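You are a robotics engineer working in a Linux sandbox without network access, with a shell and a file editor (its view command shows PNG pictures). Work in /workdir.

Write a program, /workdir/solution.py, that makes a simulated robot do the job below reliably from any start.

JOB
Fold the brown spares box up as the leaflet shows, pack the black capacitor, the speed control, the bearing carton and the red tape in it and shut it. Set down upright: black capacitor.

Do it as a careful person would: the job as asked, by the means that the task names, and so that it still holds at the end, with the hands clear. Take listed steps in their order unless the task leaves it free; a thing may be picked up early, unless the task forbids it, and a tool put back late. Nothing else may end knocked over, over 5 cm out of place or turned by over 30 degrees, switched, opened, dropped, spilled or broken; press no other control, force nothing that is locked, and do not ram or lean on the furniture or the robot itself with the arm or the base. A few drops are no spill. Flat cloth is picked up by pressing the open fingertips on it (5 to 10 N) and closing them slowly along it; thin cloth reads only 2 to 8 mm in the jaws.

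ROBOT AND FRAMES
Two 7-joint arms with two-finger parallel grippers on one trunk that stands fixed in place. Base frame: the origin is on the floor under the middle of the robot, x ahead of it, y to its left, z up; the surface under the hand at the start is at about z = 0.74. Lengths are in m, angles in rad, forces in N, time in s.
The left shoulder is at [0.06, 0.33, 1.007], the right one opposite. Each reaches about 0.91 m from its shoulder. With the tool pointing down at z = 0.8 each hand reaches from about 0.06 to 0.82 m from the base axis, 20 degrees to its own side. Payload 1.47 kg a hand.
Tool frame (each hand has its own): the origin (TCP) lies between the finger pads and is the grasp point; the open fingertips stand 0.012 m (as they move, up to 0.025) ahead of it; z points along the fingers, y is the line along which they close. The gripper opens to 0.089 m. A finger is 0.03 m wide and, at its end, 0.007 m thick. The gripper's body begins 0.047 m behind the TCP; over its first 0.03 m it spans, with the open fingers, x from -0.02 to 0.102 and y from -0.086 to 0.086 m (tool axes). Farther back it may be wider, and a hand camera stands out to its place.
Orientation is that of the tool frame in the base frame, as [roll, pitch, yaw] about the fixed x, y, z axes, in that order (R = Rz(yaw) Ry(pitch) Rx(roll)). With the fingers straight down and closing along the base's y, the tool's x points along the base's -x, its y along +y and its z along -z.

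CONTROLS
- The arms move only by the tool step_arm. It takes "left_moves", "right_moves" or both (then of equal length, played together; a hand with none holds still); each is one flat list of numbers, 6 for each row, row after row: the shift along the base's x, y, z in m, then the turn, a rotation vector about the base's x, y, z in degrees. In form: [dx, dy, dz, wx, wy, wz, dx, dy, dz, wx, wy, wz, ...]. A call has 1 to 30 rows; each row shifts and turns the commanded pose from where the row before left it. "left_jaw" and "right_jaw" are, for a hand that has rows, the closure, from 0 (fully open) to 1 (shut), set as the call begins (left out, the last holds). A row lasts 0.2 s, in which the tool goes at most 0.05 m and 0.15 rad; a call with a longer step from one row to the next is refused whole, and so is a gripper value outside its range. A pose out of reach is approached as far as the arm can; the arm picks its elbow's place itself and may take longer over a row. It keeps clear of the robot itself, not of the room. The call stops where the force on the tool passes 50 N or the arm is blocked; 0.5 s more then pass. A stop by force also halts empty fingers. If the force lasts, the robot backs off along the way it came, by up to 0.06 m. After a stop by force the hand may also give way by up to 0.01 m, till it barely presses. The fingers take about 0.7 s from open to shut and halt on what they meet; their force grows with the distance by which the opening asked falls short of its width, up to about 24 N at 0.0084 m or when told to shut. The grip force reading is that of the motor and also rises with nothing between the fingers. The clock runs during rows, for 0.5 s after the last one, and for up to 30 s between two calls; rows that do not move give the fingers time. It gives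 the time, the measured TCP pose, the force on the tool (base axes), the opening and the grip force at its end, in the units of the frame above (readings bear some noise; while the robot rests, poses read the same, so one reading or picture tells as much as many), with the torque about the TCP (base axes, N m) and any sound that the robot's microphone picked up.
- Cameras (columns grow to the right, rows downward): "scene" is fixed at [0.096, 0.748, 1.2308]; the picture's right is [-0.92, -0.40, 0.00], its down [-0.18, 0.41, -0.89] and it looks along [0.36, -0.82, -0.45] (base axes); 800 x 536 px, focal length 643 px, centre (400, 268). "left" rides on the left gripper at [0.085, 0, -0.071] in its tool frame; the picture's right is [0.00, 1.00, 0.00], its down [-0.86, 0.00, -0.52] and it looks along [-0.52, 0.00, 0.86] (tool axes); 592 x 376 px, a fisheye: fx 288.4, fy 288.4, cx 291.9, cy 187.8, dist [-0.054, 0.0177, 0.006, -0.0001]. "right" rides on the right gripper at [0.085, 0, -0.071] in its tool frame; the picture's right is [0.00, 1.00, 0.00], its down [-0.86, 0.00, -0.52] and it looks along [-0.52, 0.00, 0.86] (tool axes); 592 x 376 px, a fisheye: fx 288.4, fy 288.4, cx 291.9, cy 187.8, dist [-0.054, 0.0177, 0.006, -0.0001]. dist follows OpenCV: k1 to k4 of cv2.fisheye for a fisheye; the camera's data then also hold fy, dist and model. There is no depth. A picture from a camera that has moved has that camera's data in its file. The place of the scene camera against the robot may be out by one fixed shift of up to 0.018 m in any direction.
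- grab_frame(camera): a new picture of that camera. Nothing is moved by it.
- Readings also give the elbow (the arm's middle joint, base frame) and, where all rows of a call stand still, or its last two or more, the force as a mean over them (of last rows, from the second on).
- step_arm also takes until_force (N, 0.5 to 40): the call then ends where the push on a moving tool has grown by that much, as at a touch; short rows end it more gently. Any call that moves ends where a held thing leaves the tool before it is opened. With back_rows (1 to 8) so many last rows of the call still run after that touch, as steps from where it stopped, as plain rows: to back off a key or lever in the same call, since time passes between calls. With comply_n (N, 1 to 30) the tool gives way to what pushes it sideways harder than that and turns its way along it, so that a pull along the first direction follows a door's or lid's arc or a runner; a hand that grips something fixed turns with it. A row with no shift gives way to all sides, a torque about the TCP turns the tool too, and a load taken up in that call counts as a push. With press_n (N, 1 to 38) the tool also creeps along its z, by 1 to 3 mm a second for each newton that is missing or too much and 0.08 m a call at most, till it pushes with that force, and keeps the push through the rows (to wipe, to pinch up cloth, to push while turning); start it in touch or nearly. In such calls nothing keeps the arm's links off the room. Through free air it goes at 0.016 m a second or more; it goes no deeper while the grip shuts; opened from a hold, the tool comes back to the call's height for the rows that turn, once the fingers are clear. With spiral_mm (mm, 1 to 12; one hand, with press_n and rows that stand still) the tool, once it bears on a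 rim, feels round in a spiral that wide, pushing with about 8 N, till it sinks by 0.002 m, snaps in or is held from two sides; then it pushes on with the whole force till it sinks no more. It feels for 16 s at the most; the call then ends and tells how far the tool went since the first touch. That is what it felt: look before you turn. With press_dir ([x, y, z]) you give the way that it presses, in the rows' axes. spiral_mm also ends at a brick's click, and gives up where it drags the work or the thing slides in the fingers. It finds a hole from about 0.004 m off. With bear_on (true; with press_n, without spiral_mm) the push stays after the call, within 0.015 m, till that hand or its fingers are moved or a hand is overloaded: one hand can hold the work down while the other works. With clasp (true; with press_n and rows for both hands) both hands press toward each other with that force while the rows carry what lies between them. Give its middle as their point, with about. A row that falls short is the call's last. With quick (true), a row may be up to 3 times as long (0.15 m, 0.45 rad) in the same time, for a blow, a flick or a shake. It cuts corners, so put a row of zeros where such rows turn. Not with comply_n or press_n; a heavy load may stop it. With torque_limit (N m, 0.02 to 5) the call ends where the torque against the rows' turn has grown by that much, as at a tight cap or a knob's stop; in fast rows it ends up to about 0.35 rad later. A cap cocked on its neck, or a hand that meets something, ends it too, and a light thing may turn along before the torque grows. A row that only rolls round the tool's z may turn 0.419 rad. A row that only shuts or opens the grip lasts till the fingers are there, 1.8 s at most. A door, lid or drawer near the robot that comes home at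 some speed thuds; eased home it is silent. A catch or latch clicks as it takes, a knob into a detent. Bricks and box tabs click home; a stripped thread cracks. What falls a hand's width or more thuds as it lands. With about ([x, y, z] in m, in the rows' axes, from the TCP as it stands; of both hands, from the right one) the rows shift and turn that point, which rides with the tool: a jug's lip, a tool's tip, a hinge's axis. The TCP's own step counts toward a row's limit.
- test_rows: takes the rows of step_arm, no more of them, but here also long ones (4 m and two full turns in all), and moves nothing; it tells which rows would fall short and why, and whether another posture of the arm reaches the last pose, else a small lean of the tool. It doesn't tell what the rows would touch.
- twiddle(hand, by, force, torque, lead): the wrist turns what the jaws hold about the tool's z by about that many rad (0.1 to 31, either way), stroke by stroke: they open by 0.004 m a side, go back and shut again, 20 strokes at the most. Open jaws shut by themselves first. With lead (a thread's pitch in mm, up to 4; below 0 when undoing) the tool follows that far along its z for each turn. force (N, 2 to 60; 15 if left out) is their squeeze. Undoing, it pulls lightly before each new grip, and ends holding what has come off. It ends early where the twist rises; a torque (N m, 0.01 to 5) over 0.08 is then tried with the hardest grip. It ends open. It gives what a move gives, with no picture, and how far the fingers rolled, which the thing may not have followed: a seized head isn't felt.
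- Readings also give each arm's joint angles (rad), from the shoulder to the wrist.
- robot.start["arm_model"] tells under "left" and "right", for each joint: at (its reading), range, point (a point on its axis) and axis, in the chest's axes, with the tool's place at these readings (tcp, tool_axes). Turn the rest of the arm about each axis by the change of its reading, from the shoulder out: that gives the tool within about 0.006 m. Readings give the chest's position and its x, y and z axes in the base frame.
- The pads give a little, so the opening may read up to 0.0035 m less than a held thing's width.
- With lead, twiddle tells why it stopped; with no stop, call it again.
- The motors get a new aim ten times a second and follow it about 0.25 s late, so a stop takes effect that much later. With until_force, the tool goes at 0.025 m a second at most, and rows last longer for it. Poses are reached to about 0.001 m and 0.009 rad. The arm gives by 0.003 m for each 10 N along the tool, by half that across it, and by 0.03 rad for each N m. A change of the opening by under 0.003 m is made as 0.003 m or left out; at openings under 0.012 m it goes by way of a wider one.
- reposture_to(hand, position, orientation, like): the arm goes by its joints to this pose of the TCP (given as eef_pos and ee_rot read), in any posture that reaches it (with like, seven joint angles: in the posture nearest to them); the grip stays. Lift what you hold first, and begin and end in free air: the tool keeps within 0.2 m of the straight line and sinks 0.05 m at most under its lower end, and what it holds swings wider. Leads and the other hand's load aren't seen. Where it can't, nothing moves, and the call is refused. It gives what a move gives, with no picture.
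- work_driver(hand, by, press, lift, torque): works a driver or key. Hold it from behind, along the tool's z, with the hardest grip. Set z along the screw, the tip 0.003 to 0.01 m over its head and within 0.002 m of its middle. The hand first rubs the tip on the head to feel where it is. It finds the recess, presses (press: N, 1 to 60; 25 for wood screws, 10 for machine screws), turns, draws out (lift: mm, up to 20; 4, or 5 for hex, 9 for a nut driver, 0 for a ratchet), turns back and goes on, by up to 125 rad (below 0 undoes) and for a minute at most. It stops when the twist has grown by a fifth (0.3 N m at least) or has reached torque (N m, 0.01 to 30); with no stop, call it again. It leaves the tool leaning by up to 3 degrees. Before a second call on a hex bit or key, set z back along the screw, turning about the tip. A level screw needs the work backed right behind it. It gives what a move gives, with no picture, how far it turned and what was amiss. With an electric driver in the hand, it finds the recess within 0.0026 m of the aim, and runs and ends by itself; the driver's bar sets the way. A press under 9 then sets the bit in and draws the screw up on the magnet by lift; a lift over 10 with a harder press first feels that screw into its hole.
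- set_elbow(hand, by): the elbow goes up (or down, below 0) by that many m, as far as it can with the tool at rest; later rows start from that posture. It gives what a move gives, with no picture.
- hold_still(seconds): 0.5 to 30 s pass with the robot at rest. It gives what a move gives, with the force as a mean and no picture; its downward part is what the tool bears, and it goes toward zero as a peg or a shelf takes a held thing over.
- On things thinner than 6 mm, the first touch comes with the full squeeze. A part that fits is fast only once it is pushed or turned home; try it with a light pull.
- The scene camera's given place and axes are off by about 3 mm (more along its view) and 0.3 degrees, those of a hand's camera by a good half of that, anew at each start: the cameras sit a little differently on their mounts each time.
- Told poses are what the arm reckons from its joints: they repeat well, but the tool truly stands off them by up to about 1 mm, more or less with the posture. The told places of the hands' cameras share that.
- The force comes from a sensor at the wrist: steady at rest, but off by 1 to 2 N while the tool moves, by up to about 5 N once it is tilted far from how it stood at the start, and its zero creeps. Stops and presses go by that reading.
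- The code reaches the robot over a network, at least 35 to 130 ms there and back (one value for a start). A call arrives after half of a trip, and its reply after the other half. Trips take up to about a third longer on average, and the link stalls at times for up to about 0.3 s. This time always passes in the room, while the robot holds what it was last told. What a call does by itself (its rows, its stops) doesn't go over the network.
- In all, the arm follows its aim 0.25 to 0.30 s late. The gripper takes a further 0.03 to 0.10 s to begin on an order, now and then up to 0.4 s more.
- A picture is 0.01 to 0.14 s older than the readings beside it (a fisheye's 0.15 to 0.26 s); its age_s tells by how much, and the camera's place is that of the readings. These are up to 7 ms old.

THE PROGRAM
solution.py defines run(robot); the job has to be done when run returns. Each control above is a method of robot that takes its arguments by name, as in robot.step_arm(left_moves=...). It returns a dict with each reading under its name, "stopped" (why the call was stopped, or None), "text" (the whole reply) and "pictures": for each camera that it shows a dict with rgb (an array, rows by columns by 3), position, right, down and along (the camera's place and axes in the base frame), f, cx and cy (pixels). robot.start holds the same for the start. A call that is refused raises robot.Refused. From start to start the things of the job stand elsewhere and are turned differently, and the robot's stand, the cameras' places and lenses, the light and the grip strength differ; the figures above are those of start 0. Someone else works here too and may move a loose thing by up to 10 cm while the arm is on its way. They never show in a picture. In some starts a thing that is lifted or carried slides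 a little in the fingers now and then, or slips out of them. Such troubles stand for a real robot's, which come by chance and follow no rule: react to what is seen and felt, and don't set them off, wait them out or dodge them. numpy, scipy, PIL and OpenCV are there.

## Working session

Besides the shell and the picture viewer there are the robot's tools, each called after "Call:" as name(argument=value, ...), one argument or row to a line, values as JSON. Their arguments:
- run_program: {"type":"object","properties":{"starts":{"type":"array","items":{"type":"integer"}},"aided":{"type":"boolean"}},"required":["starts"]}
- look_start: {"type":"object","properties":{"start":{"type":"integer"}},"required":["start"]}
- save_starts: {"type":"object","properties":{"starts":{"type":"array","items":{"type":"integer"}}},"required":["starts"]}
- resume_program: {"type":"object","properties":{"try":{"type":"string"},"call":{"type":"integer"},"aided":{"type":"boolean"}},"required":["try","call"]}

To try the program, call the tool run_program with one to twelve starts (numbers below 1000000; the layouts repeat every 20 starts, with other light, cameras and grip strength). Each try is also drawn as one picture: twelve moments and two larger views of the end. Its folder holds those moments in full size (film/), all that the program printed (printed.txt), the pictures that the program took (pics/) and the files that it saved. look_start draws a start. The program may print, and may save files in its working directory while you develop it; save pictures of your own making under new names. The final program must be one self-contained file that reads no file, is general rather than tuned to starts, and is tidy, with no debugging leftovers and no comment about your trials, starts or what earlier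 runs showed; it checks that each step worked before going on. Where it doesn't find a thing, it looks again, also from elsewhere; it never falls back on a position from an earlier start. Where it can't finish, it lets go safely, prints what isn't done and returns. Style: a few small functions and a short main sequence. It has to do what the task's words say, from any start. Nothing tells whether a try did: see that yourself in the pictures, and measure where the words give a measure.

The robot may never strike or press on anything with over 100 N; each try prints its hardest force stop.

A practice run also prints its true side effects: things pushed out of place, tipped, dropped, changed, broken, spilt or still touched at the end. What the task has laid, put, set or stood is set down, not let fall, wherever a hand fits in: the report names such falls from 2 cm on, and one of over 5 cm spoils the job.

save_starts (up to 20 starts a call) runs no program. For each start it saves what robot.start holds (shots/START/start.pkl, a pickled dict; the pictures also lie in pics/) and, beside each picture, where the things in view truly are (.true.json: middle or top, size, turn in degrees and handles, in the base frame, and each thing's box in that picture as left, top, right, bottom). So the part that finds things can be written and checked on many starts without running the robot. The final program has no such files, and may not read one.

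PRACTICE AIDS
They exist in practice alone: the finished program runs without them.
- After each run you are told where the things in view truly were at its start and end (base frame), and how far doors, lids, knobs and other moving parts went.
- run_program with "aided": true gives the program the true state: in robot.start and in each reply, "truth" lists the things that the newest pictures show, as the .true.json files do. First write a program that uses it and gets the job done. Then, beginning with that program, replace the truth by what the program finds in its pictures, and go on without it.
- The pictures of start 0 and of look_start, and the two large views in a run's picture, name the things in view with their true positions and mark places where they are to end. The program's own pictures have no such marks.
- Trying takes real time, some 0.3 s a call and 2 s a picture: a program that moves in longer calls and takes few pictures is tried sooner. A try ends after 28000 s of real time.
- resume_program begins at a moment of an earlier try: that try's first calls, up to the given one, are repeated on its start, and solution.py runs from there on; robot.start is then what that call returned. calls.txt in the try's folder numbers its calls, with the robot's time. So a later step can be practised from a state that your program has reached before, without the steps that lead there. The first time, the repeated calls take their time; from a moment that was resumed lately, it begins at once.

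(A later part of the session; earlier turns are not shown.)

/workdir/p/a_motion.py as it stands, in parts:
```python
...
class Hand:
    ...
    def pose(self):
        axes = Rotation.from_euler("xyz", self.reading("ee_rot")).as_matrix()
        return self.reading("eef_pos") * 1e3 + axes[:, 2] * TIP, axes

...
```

Call:
run_program(
  starts=[14,4],
  aided=true,
)

```text
start 14: the program ran to its end; ended at 304 s after 137 calls; force stops 1, the hardest at 50 N; side effects: spares box is still touched; spares box front is still touched; spares box inner is still touched; picture: runs/046_start14/film.png
truly, at the start (base frame, m): brown spares box middle [0.367, 0.205, 0.741], turned 174.0 degrees; black capacitor middle [0.504, -0.224, 0.768], turned -159.0 degrees; brown spares box inside top [0.367, 0.203, 0.743], turned 174.0 degrees; speed control middle [0.452, -0.348, 0.77], turned -170.0 degrees; bearing carton middle [0.533, -0.325, 0.764], turned -156.0 degrees; red tape middle [0.424, -0.25, 0.761], turned -164.0 degrees; spares board middle [0.479, -0.288, 0.746], turned -164.0 degrees; brown spares box left back ear middle [0.476, 0.088, 0.741], turned to 0.0 degrees (shut 90.0, open 0.0); brown spares box left side middle [0.487, 0.193, 0.741], turned to 0.0 degrees (shut 90.0, open 0.0); brown spares box back wall middle [0.357, 0.1, 0.741], turned to -0.0 degrees (shut 90.0, open 0.0); brown spares box left lid wing middle [0.456, -0.014, 0.741], turned to 0.0 degrees (shut 90.0, open 0.0); brown spares box lid middle [0.347, 0.0, 0.741], turned to 0.0 degrees (shut 90.0, open 0.0); brown spares box left front ear middle [0.498, 0.3, 0.741], turned to -0.0 degrees (shut 90.0, open 0.0); brown spares box lid flap middle [0.337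, -0.096, 0.741], turned to 0.0 degrees (shut 90.0, open 0.0); brown spares box front wall middle [0.377, 0.31, 0.741], turned to -0.0 degrees (shut 90.0, open 0.0); box leaflet middle [0.726, 0.054, 0.873], turned -89.0 degrees
truly, at the end (base frame, m): brown spares box middle [0.439, 0.211, 0.741], turned -179.0 degrees; black capacitor middle [0.504, -0.224, 0.768], turned -159.0 degrees; brown spares box inside top [0.439, 0.21, 0.743], turned -179.0 degrees; speed control middle [0.452, -0.348, 0.77], turned -170.0 degrees; bearing carton middle [0.533, -0.325, 0.764], turned -156.0 degrees; red tape middle [0.424, -0.25, 0.761], turned -164.0 degrees; brown spares box wall top middle [0.438, 0.29, 0.789], turned to 92.6 degrees (shut 90.0, open 0.0); brown spares box inner wall middle [0.438, 0.279, 0.767], turned to 68.1 degrees (shut 90.0, open 0.0); brown spares box front wall middle [0.438, 0.293, 0.766], turned to 88.7 degrees (shut 90.0, open 0.0); brown spares box back wall middle [0.441, 0.105, 0.742], turned to 0.2 degrees (shut 90.0, open 0.0); brown spares box right front ear middle [0.37, 0.288, 0.766], turned to 89.5 degrees (shut 90.0, open 0.0); brown spares box left front ear middle [0.505, 0.291, 0.766], turned to 89.5 degrees (shut 90.0, open 0.0); brown spares box left back ear middle [0.51, 0.137, 0.766], turned to 94.7 degrees (shut 90.0, open 0.0); brown spares box right back ear middle [0.371, 0.133, 0.766], turned to 93.6 degrees (shut 90.0, open 0.0); brown spares box left side middle [0.536, 0.213, 0.766], turned to 89.8 degrees (shut 90.0, open 0.0); brown spares box right side middle [0.343, 0.209, 0.766], turned to 89.8 degrees (shut 90.0, open 0.0)
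truly, parts that move: brown spares box left back ear turns from 90 (shut) to 0 (open) degrees: 0 at the start, -11.5 to 172 on the way, 94.7 at the end; brown spares box left side turns from 90 (shut) to 0 (open) degrees: 0 at the start, -0.1 to 140 on the way, 89.8 at the end; brown spares box back wall turns from 90 (shut) to 0 (open) degrees: -0 at the start, -0.1 to 14.5 on the way, 0.2 at the end; brown spares box left lid wing turns from 90 (shut) to 0 (open) degrees: 0 at the start, 0 to 1.4 on the way, 1.2 at the end; brown spares box lid turns from 90 (shut) to 0 (open) degrees: 0 at the start, -0.2 to 0.1 on the way, -0 at the end; brown spares box left front ear turns from 90 (shut) to 0 (open) degrees: -0 at the start, -11.5 to 172 on the way, 89.5 at the end; brown spares box lid flap turns from 90 (shut) to 0 (open) degrees: 0 at the start, 0 to 0 on the way, -0 at the end; brown spares box front wall turns from 90 (shut) to 0 (open) degrees: -0 at the start, -0 to 88.7 on the way, 88.7 at the end
J [ 0.1 -0.2 -0.   2.2 -0.   1.   0.1] [ 0.4 -0.2 -0.   2.1 -0.1  1.   0.4]
11 first 367,205,-96
edge 230 work [450. 230.]
26 h_to_edge 354,202,-92
59 _far_side 350,197,-90 far15
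93 near_side 351,198,-89 near88
107 ork_place 451,229,-90
145 _far_side 447,226,-89 far88
176 fold_ear 444,223,-89 nfe94
206 fold_ear 441,219,-89 ffe94
229 fold_ear 440,220,-88 nbe94
260 fold_ear 438,217,-88 fbe95
FAIL Trouble('stopped in row 2 (right hand): the force on the tool passed its limit at 50 N (the readings are from after the stop); the commanded pose is now the measured one') perform:683 roll_front:463 go:119 go:224

start 4: the program ran to its end; ended at 359 s after 163 calls; force stops 0; side effects: none; picture: runs/046_start4/film.png
truly, at the start (base frame, m): brown spares box middle [0.637, 0.304, 0.741], turned -10.0 degrees; black capacitor middle [0.605, -0.087, 0.768], turned -112.0 degrees; brown spares box inside top [0.638, 0.306, 0.743], turned -10.0 degrees; speed control middle [0.661, -0.209, 0.77], turned -123.0 degrees; bearing carton middle [0.699, -0.134, 0.764], turned -109.0 degrees; red tape middle [0.57, -0.163, 0.761], turned -117.0 degrees; brown spares box left front ear middle [0.5, 0.219, 0.741], turned to -0.0 degrees (shut 90.0, open 0.0); brown spares box left side middle [0.519, 0.325, 0.741], turned to 0.0 degrees (shut 90.0, open 0.0); brown spares box left back ear middle [0.537, 0.428, 0.741], turned to 0.0 degrees (shut 90.0, open 0.0); brown spares box front wall middle [0.619, 0.2, 0.741], turned to -0.0 degrees (shut 90.0, open 0.0); brown spares box wall top middle [0.614, 0.173, 0.741], turned to -0.0 degrees (shut 90.0, open 0.0); brown spares box inner wall middle [0.61, 0.146, 0.741], turned to -0.0 degrees (shut 90.0, open 0.0); spares board middle [0.635, -0.149, 0.746], turned -117.0 degrees; brown spares box back wall middle [0.656, 0.408, 0.741], turned to -0.0 degrees (shut 90.0, open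 0.0); brown spares box left lid wing middle [0.565, 0.529, 0.741], turned to 0.0 degrees (shut 90.0, open 0.0); brown spares box right front ear middle [0.737, 0.177, 0.741], turned to -0.0 degrees (shut 90.0, open 0.0)
truly, at the end (base frame, m): brown spares box middle [0.524, 0.31, 0.741], turned 22.0 degrees; black capacitor middle [0.605, -0.087, 0.768], turned -112.0 degrees; brown spares box inside top [0.523, 0.311, 0.743], turned 22.0 degrees; speed control middle [0.661, -0.209, 0.77], turned -123.0 degrees; bearing carton middle [0.699, -0.134, 0.764], turned -109.0 degrees; red tape middle [0.57, -0.163, 0.761], turned -117.0 degrees; brown spares box right back ear middle [0.571, 0.411, 0.774], turned to 94.1 degrees (shut 90.0, open 0.0); brown spares box inner wall middle [0.562, 0.214, 0.816], turned to 3.1 degrees (shut 90.0, open 0.0); brown spares box left back ear middle [0.421, 0.351, 0.774], turned to 93.5 degrees (shut 90.0, open 0.0); brown spares box back wall middle [0.485, 0.408, 0.742], turned to 1.8 degrees (shut 90.0, open 0.0); brown spares box right side middle [0.622, 0.349, 0.764], turned to 66.9 degrees (shut 90.0, open 0.0); brown spares box lid middle [0.448, 0.502, 0.745], turned to -0.5 degrees (shut 90.0, open 0.0); brown spares box wall top middle [0.561, 0.217, 0.79], turned to 12.7 degrees (shut 90.0, open 0.0); brown spares box right lid wing middle [0.549, 0.545, 0.745], turned to 1.2 degrees (shut 90.0, open 0.0); brown spares box left front ear middle [0.479, 0.21, 0.775], turned to 94.0 degrees (shut 90.0, open 0.0); brown spares box right front ear middle [0.626, 0.268, 0.775], turned to 92.9 degrees (shut 90.0, open 0.0)
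truly, parts that move: brown spares box left front ear turns from 90 (shut) to 0 (open) degrees: -0 at the start, -12.5 to 172 on the way, 94 at the end; brown spares box left side turns from 90 (shut) to 0 (open) degrees: 0 at the start, 0 to 140.5 on the way, 67.7 at the end; brown spares box left back ear turns from 90 (shut) to 0 (open) degrees: 0 at the start, -12.5 to 172 on the way, 93.5 at the end; brown spares box front wall turns from 90 (shut) to 0 (open) degrees: -0 at the start, -0 to 120 on the way, 91.9 at the end; brown spares box wall top turns from 90 (shut) to 0 (open) degrees: -0 at the start, -11.1 to 26.5 on the way, 12.7 at the end; brown spares box inner wall turns from 90 (shut) to 0 (open) degrees: -0 at the start, -18.7 to 8 on the way, 3.1 at the end; brown spares box back wall turns from 90 (shut) to 0 (open) degrees: -0 at the start, -0 to 15.6 on the way, 1.8 at the end; brown spares box left lid wing turns from 90 (shut) to 0 (open) degrees: 0 at the start, 0 to 0 on the way, -0 at the end
J [ 0.1 -0.2 -0.   2.2 -0.   1.   0.1] [ 0.4 -0.2 -0.1  2.1 -0.1  1.   0.4]
12 first 637,304,80
edge 450 work [552.  272.1]
33 h_to_edge 586,307,83
50 h_to_edge 564,299,89
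86 _far_side 565,299,89 far30
122 near_side 563,300,89 near83
136 ork_place 551,273,90
177 _far_side 549,270,91 far88
202 fold_ear 546,270,91 nfe94
234 fold_ear 529,289,107 nfe91 far94 ffe94
267 fold_ear 527,286,106 nbe94
302 fold_ear 525,283,106 nfe88 far82 fbe94
358 oll_front 524,310,112 top13 inner3 nfe94 far67
FAIL Trouble('could not roll front') perform:687
```

```bash
cd /workdir && cat > tr.sh <<'E'
# tr.sh RUN regex [from,to]
grep -E "$2" /workdir/runs/$1*/trace.txt | sed 's/ e-*[0-9]* J\[[^]]*\]//g; s/  */ /g; s/\[ /[/g; s/ \]/]/g; s/; the commanded pose.*//; s/the force on the tool changed by as much as was asked/touch/' | cut -c1-${W:-190} | sed -n "${3:-1,\$}p"
E
sh tr.sh 046_start14 roll_front; echo;  sh tr.sh 046_start4 "^2[0-3].* fold_ear|roll_front"
```

```text
264 roll_front:453 r [341.5 215.4 85.7] F[0.8 0.2 0.3] g40.1
266 roll_front:453 r [340.4 214. 25.2] F[0.7 0.3 0.3] g40.1
267 roll_front:453 r [340.4 213.6 24.7] F[0.4 0.1 0.3] g2.9
269 roll_front:453 l [376.2 422.8 85.] F[0.1 0.6 0.6] g0.0
270 roll_front:453 l [376.7 422.7 8.2] F[0.2 0.3 0.4] g0.0
272 roll_front:453 r [340.9 214. 56.7] F[0.6 0.1 -0.1] g2.9
273 roll_front:453 l [376.8 388.7 7.5] F[-0.1 1.8 0.3] g0.0
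274 roll_front:453 r [341.3 214.8 30.8] F[0.6 -0.8 1.] g2.9
275 roll_front:453 r [341. 214.3 30.6] F[0.5 0. 0.4] g40.1
276 roll_front:453 r [341.1 213.9 84.2] F[0.6 -0.2 0.1] g40.1
280 roll_front:454 r [438.3 173.1 85.4] F[0.2 -0.1 0.5] g0.0
281 roll_front:454 r [439.4 172.7 15.4] F[0.3 -0.3 0.7] g0.0
283 roll_front:454 r [439.6 172. 5.1] F[1.3 1. 13.4] g0.0
284 roll_front:454 r [439.7 172. 4.8] F[0.3 1. 19.8] g0.0
289 roll_front:455 l [432.7 304.4 87.] F[-4.8 2.8 9.4] g0.0
293 roll_front:456 l [437.7 265.8 46.2] F[-7.2 -1.1 26.5] g0.0
299 roll_front:459 l [435.9 272.8 55.] F[0.9 0.4 3.6] g0.0
300 roll_front:460 l [435. 284.5 55.1] F[0. 0.7 2.7] g40.1
302 roll_front:461 l [436.1 282.2 17.3] F[0.3 -1.7 4.4] g40.3
303 roll_front:462 l [436.2 282.2 14.4] F[-4.1 -12.9 15.9] g29.3
304 roll_front:463 l [437.1 283.7 15.2] F[0.5 2.4 2.5] g21.1 stopped in row 2 (right hand): the force on the tool passed its limit at 50 N (the readings are from after the stop)

209 fold_ear:426 r [495.7 243.7 84.] F[-0.1 0. 0.1] g0.0
210 fold_ear:426 r [496.4 243.7 17.1] F[0.1 0.1 0.1] g0.0
212 fold_ear:426 r [496. 243.8 7.3] F[2.2 2.6 12.4] g0.0
213 fold_ear:426 r [496.1 243.8 7.1] F[2.4 1.4 20.3] g0.0
217 fold_ear:427 l [709.7 133.7 84.7] F[-0.5 0. -0.4] g60.4
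218 fold_ear:427 l [709.9 133. 15.2] F[-0.3 0.3 0.] g60.4
222 fold_ear:428 l [641.8 199. 18.6] F[-3.7 -9.3 7.] g61.2
225 fold_ear:429 l [642. 207.8 17.6] F[-0.1 -4.5 0.1] g8.4
226 fold_ear:430 l [614.2 208.7 14.8] F[1.2 -2.6 1.9] g60.4
228 fold_ear:431 l [614.8 205.5 64.6] F[-0.2 -0.1 0.2] g60.4
305 roll_front:453 l [433.1 255.2 84.7] F[-0.1 0. 0.1] g39.6
306 roll_front:453 l [432. 255.9 24.7] F[-0.1 0. 0.] g39.6
308 roll_front:453 l [431.8 256. 24.6] F[0.2 -0.1 0.2] g2.9
311 roll_front:453 r [530.6 68.5 84.2] F[0.1 -0.2 -0.2] g0.0
312 roll_front:453 r [530.6 68.3 7.5] F[0.2 0.2 0.1] g0.0
314 roll_front:453 l [431.4 255.3 56.7] F[0. -0.4 -0.7] g2.9
316 roll_front:453 r [520.1 100.8 7.7] F[-0.2 -1.1 -0.4] g0.0
317 roll_front:453 l [432.4 255.5 31.9] F[-0.2 0.3 0.8] g2.9
318 roll_front:453 l [432.4 255.2 31.] F[-0.3 0.2 0.2] g40.0
319 roll_front:453 l [431.6 255.2 85.4] F[-0.3 -0.2 0.1] g40.0
323 roll_front:454 l [512.6 325.2 84.6] F[-0.1 -0.3 0.1] g0.0
324 roll_front:454 l [512.7 325.9 15.3] F[0.1 0.1 0.1] g0.0
326 roll_front:454 l [511.5 326.1 3.] F[1.6 -0.7 14.] g0.0
327 roll_front:454 l [511.4 326. 2.8] F[-1.3 -0.2 22.3] g0.0
332 roll_front:455 r [543.2 192.9 90.2] F[-9.3 -13.4 5.6] g0.0
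336 roll_front:456 r [542.1 233.6 54.1] F[-2.1 -6.8 15.1] g0.0
342 roll_front:459 r [540.2 227.7 59.] F[0.3 -1.7 1.3] g0.0
343 roll_front:460 r [544.2 216.6 59.3] F[0.4 -1.3 1.2] g40.0
346 roll_front:461 r [544.4 223.4 29.6] F[0.2 1.3 10.1] g43.2
347 roll_front:462 r [547.7 212.3 19.] F[1.4 -3.3 8.7] g26.8
349 roll_front:463 r [547.6 202.4 19.] F[-0.4 -1.3 0.4] g0.0
350 roll_front:467 r [549.1 202.4 18.5] F[-0.2 -8.1 3.4] g29.5
352 roll_front:468 r [546.5 205.8 70.6] F[0.2 -1.5 0.3] g29.5
353 roll_front:469 r [546.9 206.3 70.8] F[0.2 -0.4 0.6] g0.0
355 roll_front:470 r [548. 210.6 48.] F[0.2 -3.2 5.2] g0.0
356 roll_front:472 r [546.9 208.7 69.9] F[-0.2 -0.8 0.4] g0.0
```

View /workdir/runs/046_start4/film.png

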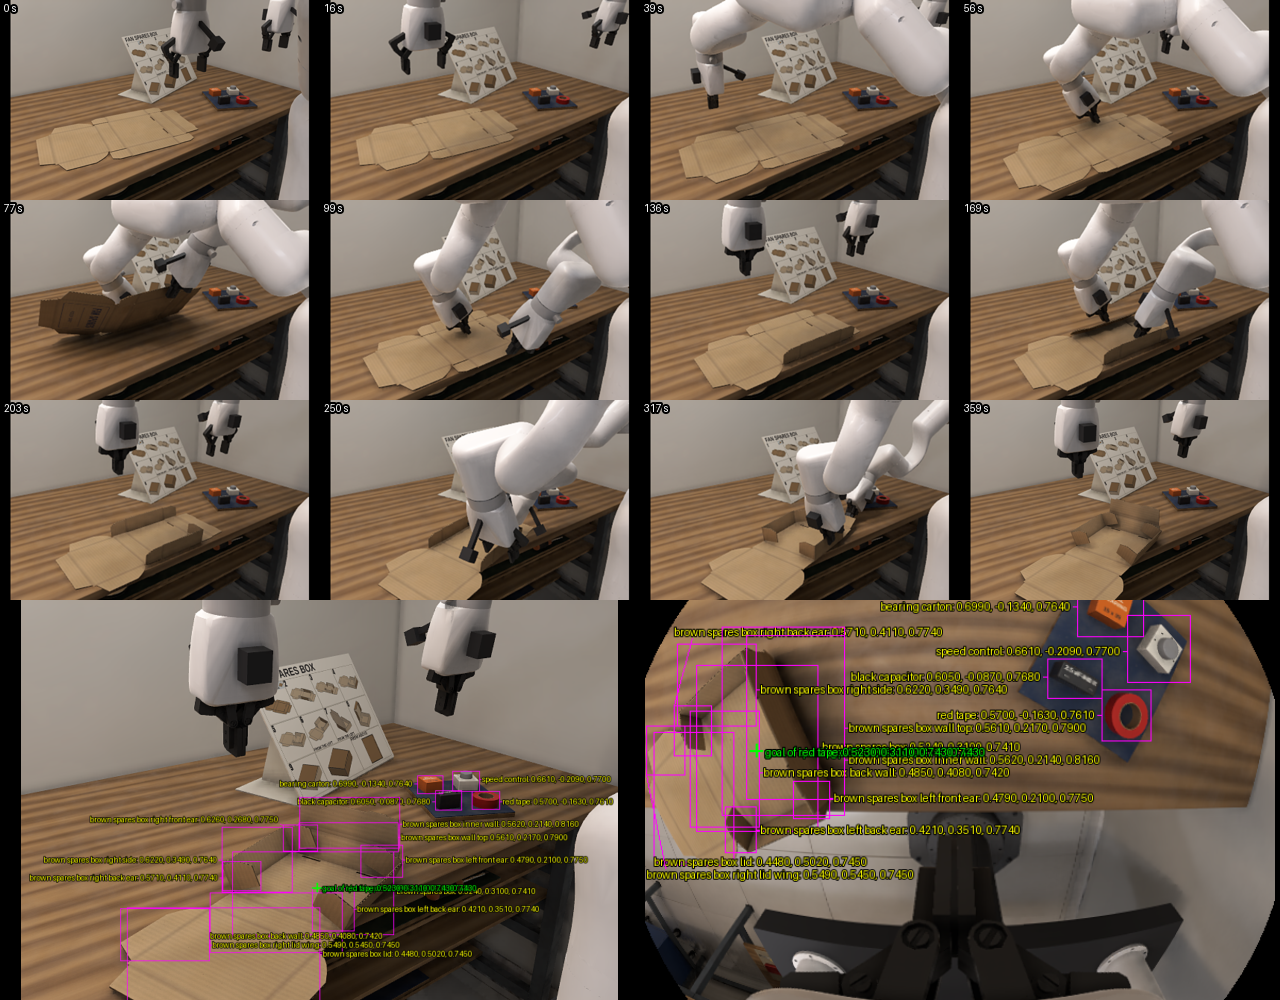

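```bash
cd /workdir && cat src/t7.py | head -120; cat runs/030*/printed.txt | cut -c1-170 | head -50
```

```text
V, U = np.array([1., 0]), np.array([0., 1])
def wait(b, s):
    b.last = b.r.hold_still(seconds=s)
def sides(b):
    f = tframe(b.last)
    P = lambda v, z, lean=35, u=10: f.tool([v, u, z], -U, (lean, 22), face=(-6, 0, 0))
    b.go(dict(left=[f.tool([-163, 62, 15], -V, gap=89), f.tool([-122, 0, 12], -V, (-5, 0), gap=89)], right=P(165, 60)), gap=dict(right=0))
    hold_down(b, "left", f.tool([-122, 0, 4], -V, (-5, 0), gap=89), 22)
    arc = lambda a: P(*(polar(a) * 240 + (-114, -18)))
    b.go(dict(right=[P(165, -18), P(126, -18)] + [arc(a) for a in np.linspace(8, 48, 6)]), step=15)
    wait(b, 6)
    st(b, f, "tilt", "right")
    b.go(dict(right=[arc(x) for x in np.linspace(48, 0, 5)] + [P(165, -18)]), step=25)
    b.go(dict(left=f.tool([-122, 0, 45], -V, (-5, 0), gap=89)), step=8)
    st(b, f, "down", "right")
    f = tframe(b.last)
    b.go(dict(left=[f.tool([-35, 0, 45], -V, gap=89), f.tool([-35, 0, 12], -V, gap=89)]))
    hold_down(b, "left", f.tool([-35, 0, 2.6], -V, gap=89), 25)
    path = [(139, -15), (130, -3), (122, 8), (112, 18), (100, 27, 30), (90, 33, 25), (78, 30, 20), (70, 22, 20), (66, 15, 20)]
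    b.go(dict(right=[P(*p) for p in path]), step=6)
    wait(b, 10)
    st(b, f, "near", "right")
    b.go(dict(right=[P(85, 40, 20), P(125, 50, 20), P(125, 75, 20)]), step=15)
    st(b, f, "off", "right")
    f = tframe(b.last)
    Q = lambda v, z: f.tool([v - 15, 0, z + 2.5], -V, (0, -25))
    b.go(dict(left=[f.tool([-35, 0, 60], -V, gap=89), Q(-150, 60)]))
    b.go(dict(left=[Q(-150, 60), Q(-150, 20)], right=[P(40, 75, 10), P(40, 15, 10)]), gap=dict(left=0))
    hold_down(b, "right", P(40, 8, 10), 25)
    b.sync(["left"])
    path = [(-150, 4)] + [(-96.5 - 47 * polar(a)[0] + 5, 47 * polar(a)[1] - 14) for a in (23, 35, 50, 70, 90)]
    b.go(dict(left=[Q(*p) for p in path[:2]]), step=6)
    st(b, f, "far", "left")
    for p in path[2:]:
        b.go(dict(left=Q(*p)), step=6)
        st(b, f, "far", "left")
    b.go(dict(left=[Q(*p) for p in ((-78, 30), (-70, 22), (-66, 15))]), step=6)
    wait(b, 10)
    st(b, f, "far", "left")
    b.go(dict(left=[Q(-85, 40), Q(-115, 50), Q(-115, 75)]), step=15)
    b.go(dict(right=P(40, 75, 10)))
    st(b, f, "off", "left")
def ears(b):
    for hand, other, e in (("left", "right", -1), ("right", "left", 1)):
        f = tframe(b.last)
        H = lambda z: f.tool([0, -e * 50, z], -U, (0, -e * 20), gap=89)
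        E = lambda s, a, n, z, gap=60: f.tool([s * (100 - n), e * (78 - a), z], -U, (0, e * 10), gap=gap)
        b.go({other: H(80), hand: E(1, -45, -58, 80)}, gap={hand: 60, other: 89})
        b.go({other: H(15)})
        hold_down(b, other, H(7.5), 15)
        for s in (1, -1):
            b.go({hand: [E(s, -45, -58, 75), E(s, -45, -58, 24)] + [E(s, a, n - 33, 24) for a, n in ((-42, 15), (-25, 38), (0, 42), (17, 36))]}, step=[45, 25, 12, 12, 12, 12])
            st(b, f, "ear", hand)
            b.go({hand: [E(s, 19, 2, 24, 8)] * 1}, step=1, gap={hand: 8})
            st(b, f, "sq", hand)
            b.go({hand: [E(s, 19, 2, 25, 30), E(s, 19, 2, 75, 60)]}, step=[1, 15], gap={hand: 60})
            st(b, f, "off", hand)
        b.go({other: H(80)})

def back_ears(b):
    hand, other, e = "right", "left", 1
    f = tframe(b.last)
    H = lambda z: f.tool([0, -e * 50, z], -U, (0, -e * 20), gap=89)
    E = lambda s, a, n, z, gap=60: f.tool([s * (100 - n), e * (78 - a), z], -U, (0, e * 10), gap=gap)
    for s in (1, -1):
        b.go({hand: [E(s, -40, -70, 75), E(s, -40, -70, 24)] + [E(s, a, n - 33, 24) for a, n in ((-42, 15), (-25, 38), (0, 42), (17, 36))]}, step=[45, 25, 12, 12, 12, 12])
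        b.go({hand: [E(s, 19, 3, 22, 8)]}, step=.5, gap={hand: 8})
        st(b, f, "sq", hand)
        b.go({hand: [E(s, 19, 34, 24), E(s, 19, 34, 75, 60)]}, step=[12, 15], gap={hand: 60})
    b.go({other: H(80)})
    st(b, f, "off")
def front_crease(b):
    f = tframe(b.last)
    K = lambda z, gap=0: f.tool([96.5, 0, z], -U, (0, 20), gap=gap)
    F = lambda w, z, lean=45, v=65: f.tool([v, -81.5 - w, z], -V, (0, -lean), face=(0, 6, 0))
    b.go(dict(left=[f.tool([0, -180, 90], -U, (0, -20)), F(125, 70)]), gap=dict(left=0))
    b.go(dict(left=F(125, 30), right=[K(75, 40), K(25, 40)]), gap=dict(right=40))
    b.sync()
    b.go(dict(left=F(120, 11), right=K(25)), step=4, gap=dict(right=0))
    b.go(dict(right=K(55)), step=10)
    st(b, f, "tip", "right")
    b.go(dict(left=F(88, 11)), step=10)
    st(b, f, "under", "left", "right")
    b.go(dict(left=[F(86, 18), F(84, 25)], right=[K(25), K(17)]), step=6)
    st(b, f, "down", "left", "right")
    b.go(dict(left=[F(*(polar(a) * 86)) for a in (30, 45, 60, 75, 88)]), step=8)
    st(b, f, "up", "left", "right")
    b.go(dict(left=[F(*(polar(a) * 86)) for a in (70, 50, 30)] + [F(115, 30, v=0)]), step=20)
    b.go(dict(right=K(25)), step=4)
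    b.go(dict(right=[K(26), K(75, 40)]), step=[.3, 20], gap=dict(right=40))
    st(b, f, "off")
def front(b):
    f = tframe(b.last)
    H = lambda z: f.tool([0, 40, z], -V, (0, 35))
    F = lambda w, z, lean, gap=0: f.tool([0, -81.5 - w, z], -V, (0, -lean), gap=gap, face=(0, gap / 2 + 6, 0))
    b.go(dict(right=[H(90), H(15)]), gap=dict(right=0))
    hold_down(b, "right", H(6), 22)
    b.go(dict(left=[F(*(polar(a) * 86), 45 - a / 5) for a in (20, 35, 50, 65, 78, 90)]), step=12)
    st(b, f, "up", "left")
    for a in (130, 170):
        b.go(dict(left=[F(*(polar(x) * 39 + (0, 50)), max(0, 25 - (x - 90) / 3)) for x in (a - 25, a - 12, a)]), step=8)
        st(b, f, a, "left")
    b.go(dict(left=F(-36, 33, 0)), step=6)
    wait(b, 4)
    st(b, f, "pre", "left")
    snap(b, "left")
    b.go(dict(left=F(-32, 53, 0)), step=6)
    b.go(dict(left=F(-40, 54, 0, 40)), gap=dict(left=40))
    st(b, f, "open", "left")
    snap(b, "left")
    for z in (30, 15):
        b.go(dict(left=F(-42, z, 0, 40)), step=5)
        st(b, f, z, "left")
    snap(b, "left")
    b.go(dict(left=f.tool([0, -78.2, 15], -V, gap=9)), step=6, gap=dict(left=0))
    st(b, f, "sq", "left")
    snap(b, "left")
    b.go(dict(left=[f.tool([0, -78.2, 16], -V, gap=9), f.tool([0, -78.2, 80], -V, gap=9)]), step=[.3, 20], gap=dict(left=40))
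    st(b, f, "off", "left")
    snap(b, "left")
  ! stopped in row 3 (left hand): the held thing left the tool; the commanded pose is now the measured one
half 1.7 l(-0.6,-72.6,7.0|-0.1,2.8,2.4|g26) BW 1 FW 89 IW 61 LBE 93 LFE 90 LID -1 LS 90 RBE 92 RFE 90 RS 91 WT 97 box 472,160,741 179 t0
sq 27.8 l(0.6,-82.2,9.0|-1.6,3.0,-6.7|g12) FW 90 IW 109 LBE 93 LFE 90 LID -1 LS 88 RBE 92 RFE 90 RS 88 WT 69 box 471,163,744 179 t2
wiggle 27.6 l(0.7,-84.1,9.5|-1.4,5.8,-9.9|g12) BW 1 FW 90 IW 108 LBE 93 LFE 90 LID -1 LS 88 RBE 92 RFE 90 RS 88 WT 71 box 471,165,745 179 t2
wiggle 27.7 l(0.4,-84.2,9.6|-1.2,4.9,-9.4|g12) BW 1 FW 90 IW 106 LBE 93 LFE 90 LID -1 LS 88 RBE 92 RFE 90 RS 88 WT 73 box 471,165,745 179 t2
wiggle 28.1 l(0.4,-84.4,9.8|-1.3,5.7,-9.0|g12) BW 1 FW 90 IW 104 LBE 93 LFE 90 LID -1 LS 89 RBE 92 RFE 90 RS 89 WT 74 box 471,166,745 179 t3
wiggle 28.3 l(0.3,-84.4,10.0|-1.5,4.7,-9.6|g12) BW 1 FW 90 IW 103 LBE 93 LFE 90 LID -1 LS 89 RBE 92 RFE 90 RS 89 WT 76 box 471,166,745 179 t2
open 0.1 l(-0.3,-78.3,69.5|0.1,-0.1,-0.4|g30) BW 1 FW 90 IW 102 LBE 93 LFE 90 LID -1 LS 89 RBE 92 RFE 90 RS 89 WT 77 box 472,167,741 179 t0
  ! heard: click, click
press 22.1 l(-0.8,-74.2,43.4|2.4,-0.8,6.8|g0) BW 1 FW 90 IW 98 LBE 93 LFE 90 LID -1 LS 89 RBE 92 RFE 90 RS 89 WT 81 box 472,167,741 179 t0
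off 21.6 l(-0.7,-79.0,64.7|-0.4,0.3,-0.4|g0) BW 1 FW 90 IW 98 LBE 93 LFE 90 LID -1 LS 89 RBE 92 RFE 90 RS 89 WT 81 box 472,167,741 179 t0
hold 27.4 l(0.4,-80.9,21.7|-0.4,-4.1,-0.1|g10) BW 1 FW 90 IW 99 LBE 93 LFE 90 LID -1 LS 89 RBE 92 RFE 90 RS 89 WT 81 box 472,161,742 179 t0
['stopped', 'text', 'clock', 'chest position', 'chest axes', 'truth', 'pictures']
pinch l(0.4,-90.8,19.6|0.1,0.8,0.5|g10) r(116.4,189.2,178.0|1.3,-2.0,2.4|g3) FW 90 IW 99 LBE 93 LFE 90 LS 89 RBE 92 RS 89 WT 81 box 471,173,787 179 t34
up l(-0.9,-79.4,21.4|0.4,-2.7,6.0|g10) r(115.5,82.4,162.8|1.0,2.4,4.4|g3) BW 84 FW 90 IW 99 LFE 90 LID 7 LS 89 RBE 92 RS 89 WT 81 box 472,159,741 179 t0
twist l(-1.1,-78.7,21.1|-2.1,-1.9,5.4|g10) r(99.7,186.4,125.6|1.7,-0.8,1.4|g3) FW 90 IW 99 LBE 93 LFE 90 LID 1 LS 89 RBE 92 RS 89 RW 69 WT 81 box 473,159,742 179 t0
far l(-0.0,-77.7,20.6|-1.6,0.1,5.1|g10) r(-115.9,201.9,108.0|1.2,-0.9,1.6|g50) BW 29 FW 90 IW 99 LBE 93 LFE 90 LS 89 LW 1 RBE 92 RS 89 RW 32 WT 81 box 472,157,741 179 t0
twist l(0.5,-77.9,20.3|-0.3,-0.6,3.5|g10) r(-99.8,186.2,125.7|1.6,-1.1,1.4|g0) BW 28 FW 90 IW 99 LBE 93 LFE 90 LS 89 LW 1 RBE 92 RS 89 RW 32 WT 81 box 471,158,742 179 t0
flap l(0.6,-77.9,19.8|2.3,-0.7,4.7|g10) r(1.0,242.6,146.0|1.5,-0.8,1.6|g0) BW 28 FW 90 IW 99 LBE 93 LFE 90 LS 89 LW 1 RBE 92 RS 89 RW 32 WT 82 box 471,158,742 179 t0
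flat l(0.3,-77.9,19.6|0.3,0.1,1.4|g10) r(1.0,286.9,15.5|1.4,-0.2,0.6|g0) BW 6 FW 90 IW 99 LBE 93 LFE 90 LID -3 LS 89 LW 1 RBE 92 RS 89 RW 32 WT 82 box 471,158,742 179 t0
let go r(1.1,286.7,16.1|1.2,-0.3,0.7|g0) BW 9 FW 90 IW 98 LBE 93 LFE 90 LID -3 LS 89 LW 1 RBE 92 RS 89 RW 32 WT 82 box 471,158,746 179 t3
 hold 1 [-0.2 -0.4 21.1]
held l(-0.2,204.9,10.1|0.4,0.3,20.6|g0) BW 10 LBE 93 LS 89 LW 1 RBE 92 RS 89 RW 32 box 471,157,756 179 t10
```

```bash
cd /workdir && grep -hE "^(tip|under|down|up|130|170|pre|open|30|15|sq|off)" runs/026*/printed.txt | tail -8 | cut -c1-200; echo; grep -hE "^(tip|under|down|up|130|170|pre|open|30|15|sq|off)" runs/027*/printed.txt | tail -15| cut -c1-200; echo; cut -c1-170 runs/028*/printed.txt | head -20;  grep -n "grab_frame" runs/046_start14/calls.txt | tail -2; grep -n "grab_frame" runs/046_start4/calls.txt | tail -10
```

```text
130 l(-0.3,-82.8,74.9|0.1,-3.2,2.0|g41) BW 2 FW 91 IW 12 LBE 74 LFE 93 LS 76 RBE 81 RFE 95 RS 92 WT 15 box 469,158,744 179 t2
150 l(-0.4,-74.0,67.4|-0.7,-3.4,2.7|g42) BW 1 FW 91 IW 13 LBE 73 LFE 94 LS 76 LW 1 RBE 81 RFE 95 RS 92 WT 19 box 469,158,742 179 t0

off LBE 93 LFE 85 LS 82 RBE 92 RFE 86 RS 87 box 472,158,741 179 t0
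tip r(96.7,0.7,54.7|0.9,-0.3,0.0|g3) BW 2 LBE 93 LFE 85 LS 82 RBE 92 RFE 86 RS 82 box 471,158,758 179 t8
under l(64.6,-173.6,6.8|-0.1,-0.7,-0.3|g0) r(96.5,0.9,54.5|1.1,0.0,-0.2|g3) BW 2 FW 4 IW 2 LBE 93 LFE 85 LS 82 RBE 92 RFE 86 RS 82 WT 2 box 471,157,758 179 t8
down l(64.5,-170.1,21.2|0.4,-2.7,-0.9|g0) r(95.7,-0.5,24.5|3.4,3.9,16.1|g3) BW 2 FW 17 IW 7 LBE 93 LFE 85 LS 82 RBE 92 RFE 86 RS 91 WT 8 box 473,158,744 178 t2
up l(64.5,-89.0,82.1|0.2,-2.0,0.4|g0) r(95.3,-0.8,24.4|2.8,3.5,15.7|g3) BW 2 FW 83 IW 6 LBE 93 LFE 88 LS 82 RBE 92 RFE 89 RS 92 WT 7 box 473,159,744 178 t2
off BW 1 FW 39 IW 1 LBE 93 LFE 88 LS 82 RBE 92 RFE 89 RS 87 WT 1 box 472,158,741 179 t0
up l(-0.5,-87.3,83.8|-0.8,-1.5,-0.4|g0) BW 1 FW 88 IW 4 LBE 93 LFE 89 LS 82 RBE 92 RFE 89 RS 87 WT 5 box 472,158,741 179 t0
130 l(-1.0,-63.4,80.2|-0.6,-4.5,1.4|g0) BW 1 FW 91 IW 13 LBE 93 LFE 97 LS 82 RBE 92 RFE 108 RS 86 WT 22 box 472,158,741 179 t0
170 l(-1.8,-48.3,60.4|-0.7,-2.0,4.0|g0) BW 1 FW 91 IW 14 LBE 93 LFE 99 LS 84 RBE 92 RFE 108 RS 86 WT 61 box 472,158,741 179 t0
pre l(-1.9,-49.1,38.0|1.1,1.3,7.2|g0) BW 1 FW 90 IW 18 LBE 93 LFE 92 LS 91 RBE 92 RFE 91 RS 91 WT 98 box 472,158,741 179 t0
open l(-0.2,-66.8,54.3|-0.1,-0.1,1.6|g40) BW 1 FW 84 IW 10 LBE 93 LFE 91 LS 87 LW 1 RBE 92 RFE 92 RS 87 WT 81 box 472,158,741 179 t0
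30 l(-0.7,-65.0,33.1|1.3,0.4,6.2|g41) BW 1 FW 87 IW 25 LBE 93 LFE 92 LS 91 LW 1 RBE 92 RFE 92 RS 91 WT 94 box 472,158,741 179 t0
15 l(-1.3,-64.6,17.2|-0.4,1.4,4.4|g41) BW 1 FW 88 IW 48 LBE 93 LFE 90 LS 91 LW 1 RBE 92 RFE 90 RS 91 WT 93 box 472,158,741 179 t0
sq l(-1.3,-73.5,17.3|-0.7,6.2,1.7|g20) BW 1 FW 89 IW 73 LBE 93 LFE 90 LS 89 LW 1 RBE 92 RFE 90 RS 90 WT 89 box 472,158,741 179 t0
off l(0.1,-78.7,80.4|-0.2,-0.2,-0.3|g40) BW 1 FW 51 IW 38 LBE 93 LFE 87 LS 82 LW 1 RBE 92 RFE 89 RS 87 WT 56 box 472,158,741 179 t0

sq 27.9 l(-1.3,-73.6,16.0|-2.6,4.2,5.3|g20) BW 1 FW 89 IW 72 LBE 93 LFE 90 LS 90 RBE 92 RFE 90 RS 90 WT 90 box 472,158,741 179 t0
wait 27.7 l(-1.2,-74.8,16.2|-1.6,2.2,3.7|g18) BW 1 FW 89 IW 84 LBE 93 LFE 90 LS 89 RBE 92 RFE 90 RS 90 WT 82 box 472,158,741 179 t0
up 27.6 l(-0.7,-75.5,17.2|-3.8,1.9,-2.5|g16) BW 1 FW 89 IW 91 LBE 93 LFE 90 LS 89 RBE 92 RFE 90 RS 90 WT 78 box 472,159,742 179 t0
back 27.8 l(-0.6,-76.8,16.1|-0.8,-0.4,5.0|g14) BW 1 FW 89 IW 99 LBE 93 LFE 90 LS 88 RBE 92 RFE 90 RS 89 WT 73 box 472,159,741 179 t0
pull 27.9 l(-0.7,-79.3,16.1|-1.0,11.8,4.4|g9) BW 1 FW 90 IW 109 LBE 93 LFE 90 LS 88 RBE 92 RFE 90 RS 88 WT 71 box 472,159,741 179 t0
back 27.6 l(-0.7,-79.4,16.1|-0.0,-3.8,6.2|g9) BW 1 FW 90 IW 108 LBE 93 LFE 90 LS 88 RBE 92 RFE 90 RS 88 WT 72 box 472,159,741 179 t0
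down 27.9 l(-0.7,-79.3,15.6|11.0,-6.1,30.8|g10) BW 1 FW 90 IW 105 LBE 93 LFE 90 LS 89 RBE 92 RFE 90 RS 89 WT 76 box 472,159,741 179 t0
back 27.7 l(-1.0,-79.4,15.5|1.7,-4.0,9.1|g10) BW 1 FW 90 IW 103 LBE 93 LFE 90 LS 89 RBE 92 RFE 90 RS 89 WT 77 box 472,159,741 179 t0
open 0.0 l(0.6,-77.4,5.7|-0.3,-0.3,-0.3|g28) BW 1 FW 90 IW 101 LBE 93 LFE 90 LS 89 RBE 92 RFE 90 RS 89 WT 78 box 472,159,741 179 t0
sq 28.0 l(1.0,-79.2,5.8|-0.6,-2.3,1.6|g9) BW 1 FW 90 IW 102 LBE 93 LFE 90 LS 89 RBE 92 RFE 90 RS 89 WT 78 box 472,159,741 179 t0
114:114 260.5 s grab_frame
115:115 260.6 s grab_frame
89:89 202.7 s grab_frame
90:90 202.8 s grab_frame
102:102 234.2 s grab_frame
103:103 234.3 s grab_frame
117:117 267.8 s grab_frame
118:118 267.9 s grab_frame
132:132 302.2 s grab_frame
133:133 302.3 s grab_frame
162:162 359.0 s grab_frame
163:163 359.1 s grab_frame
```

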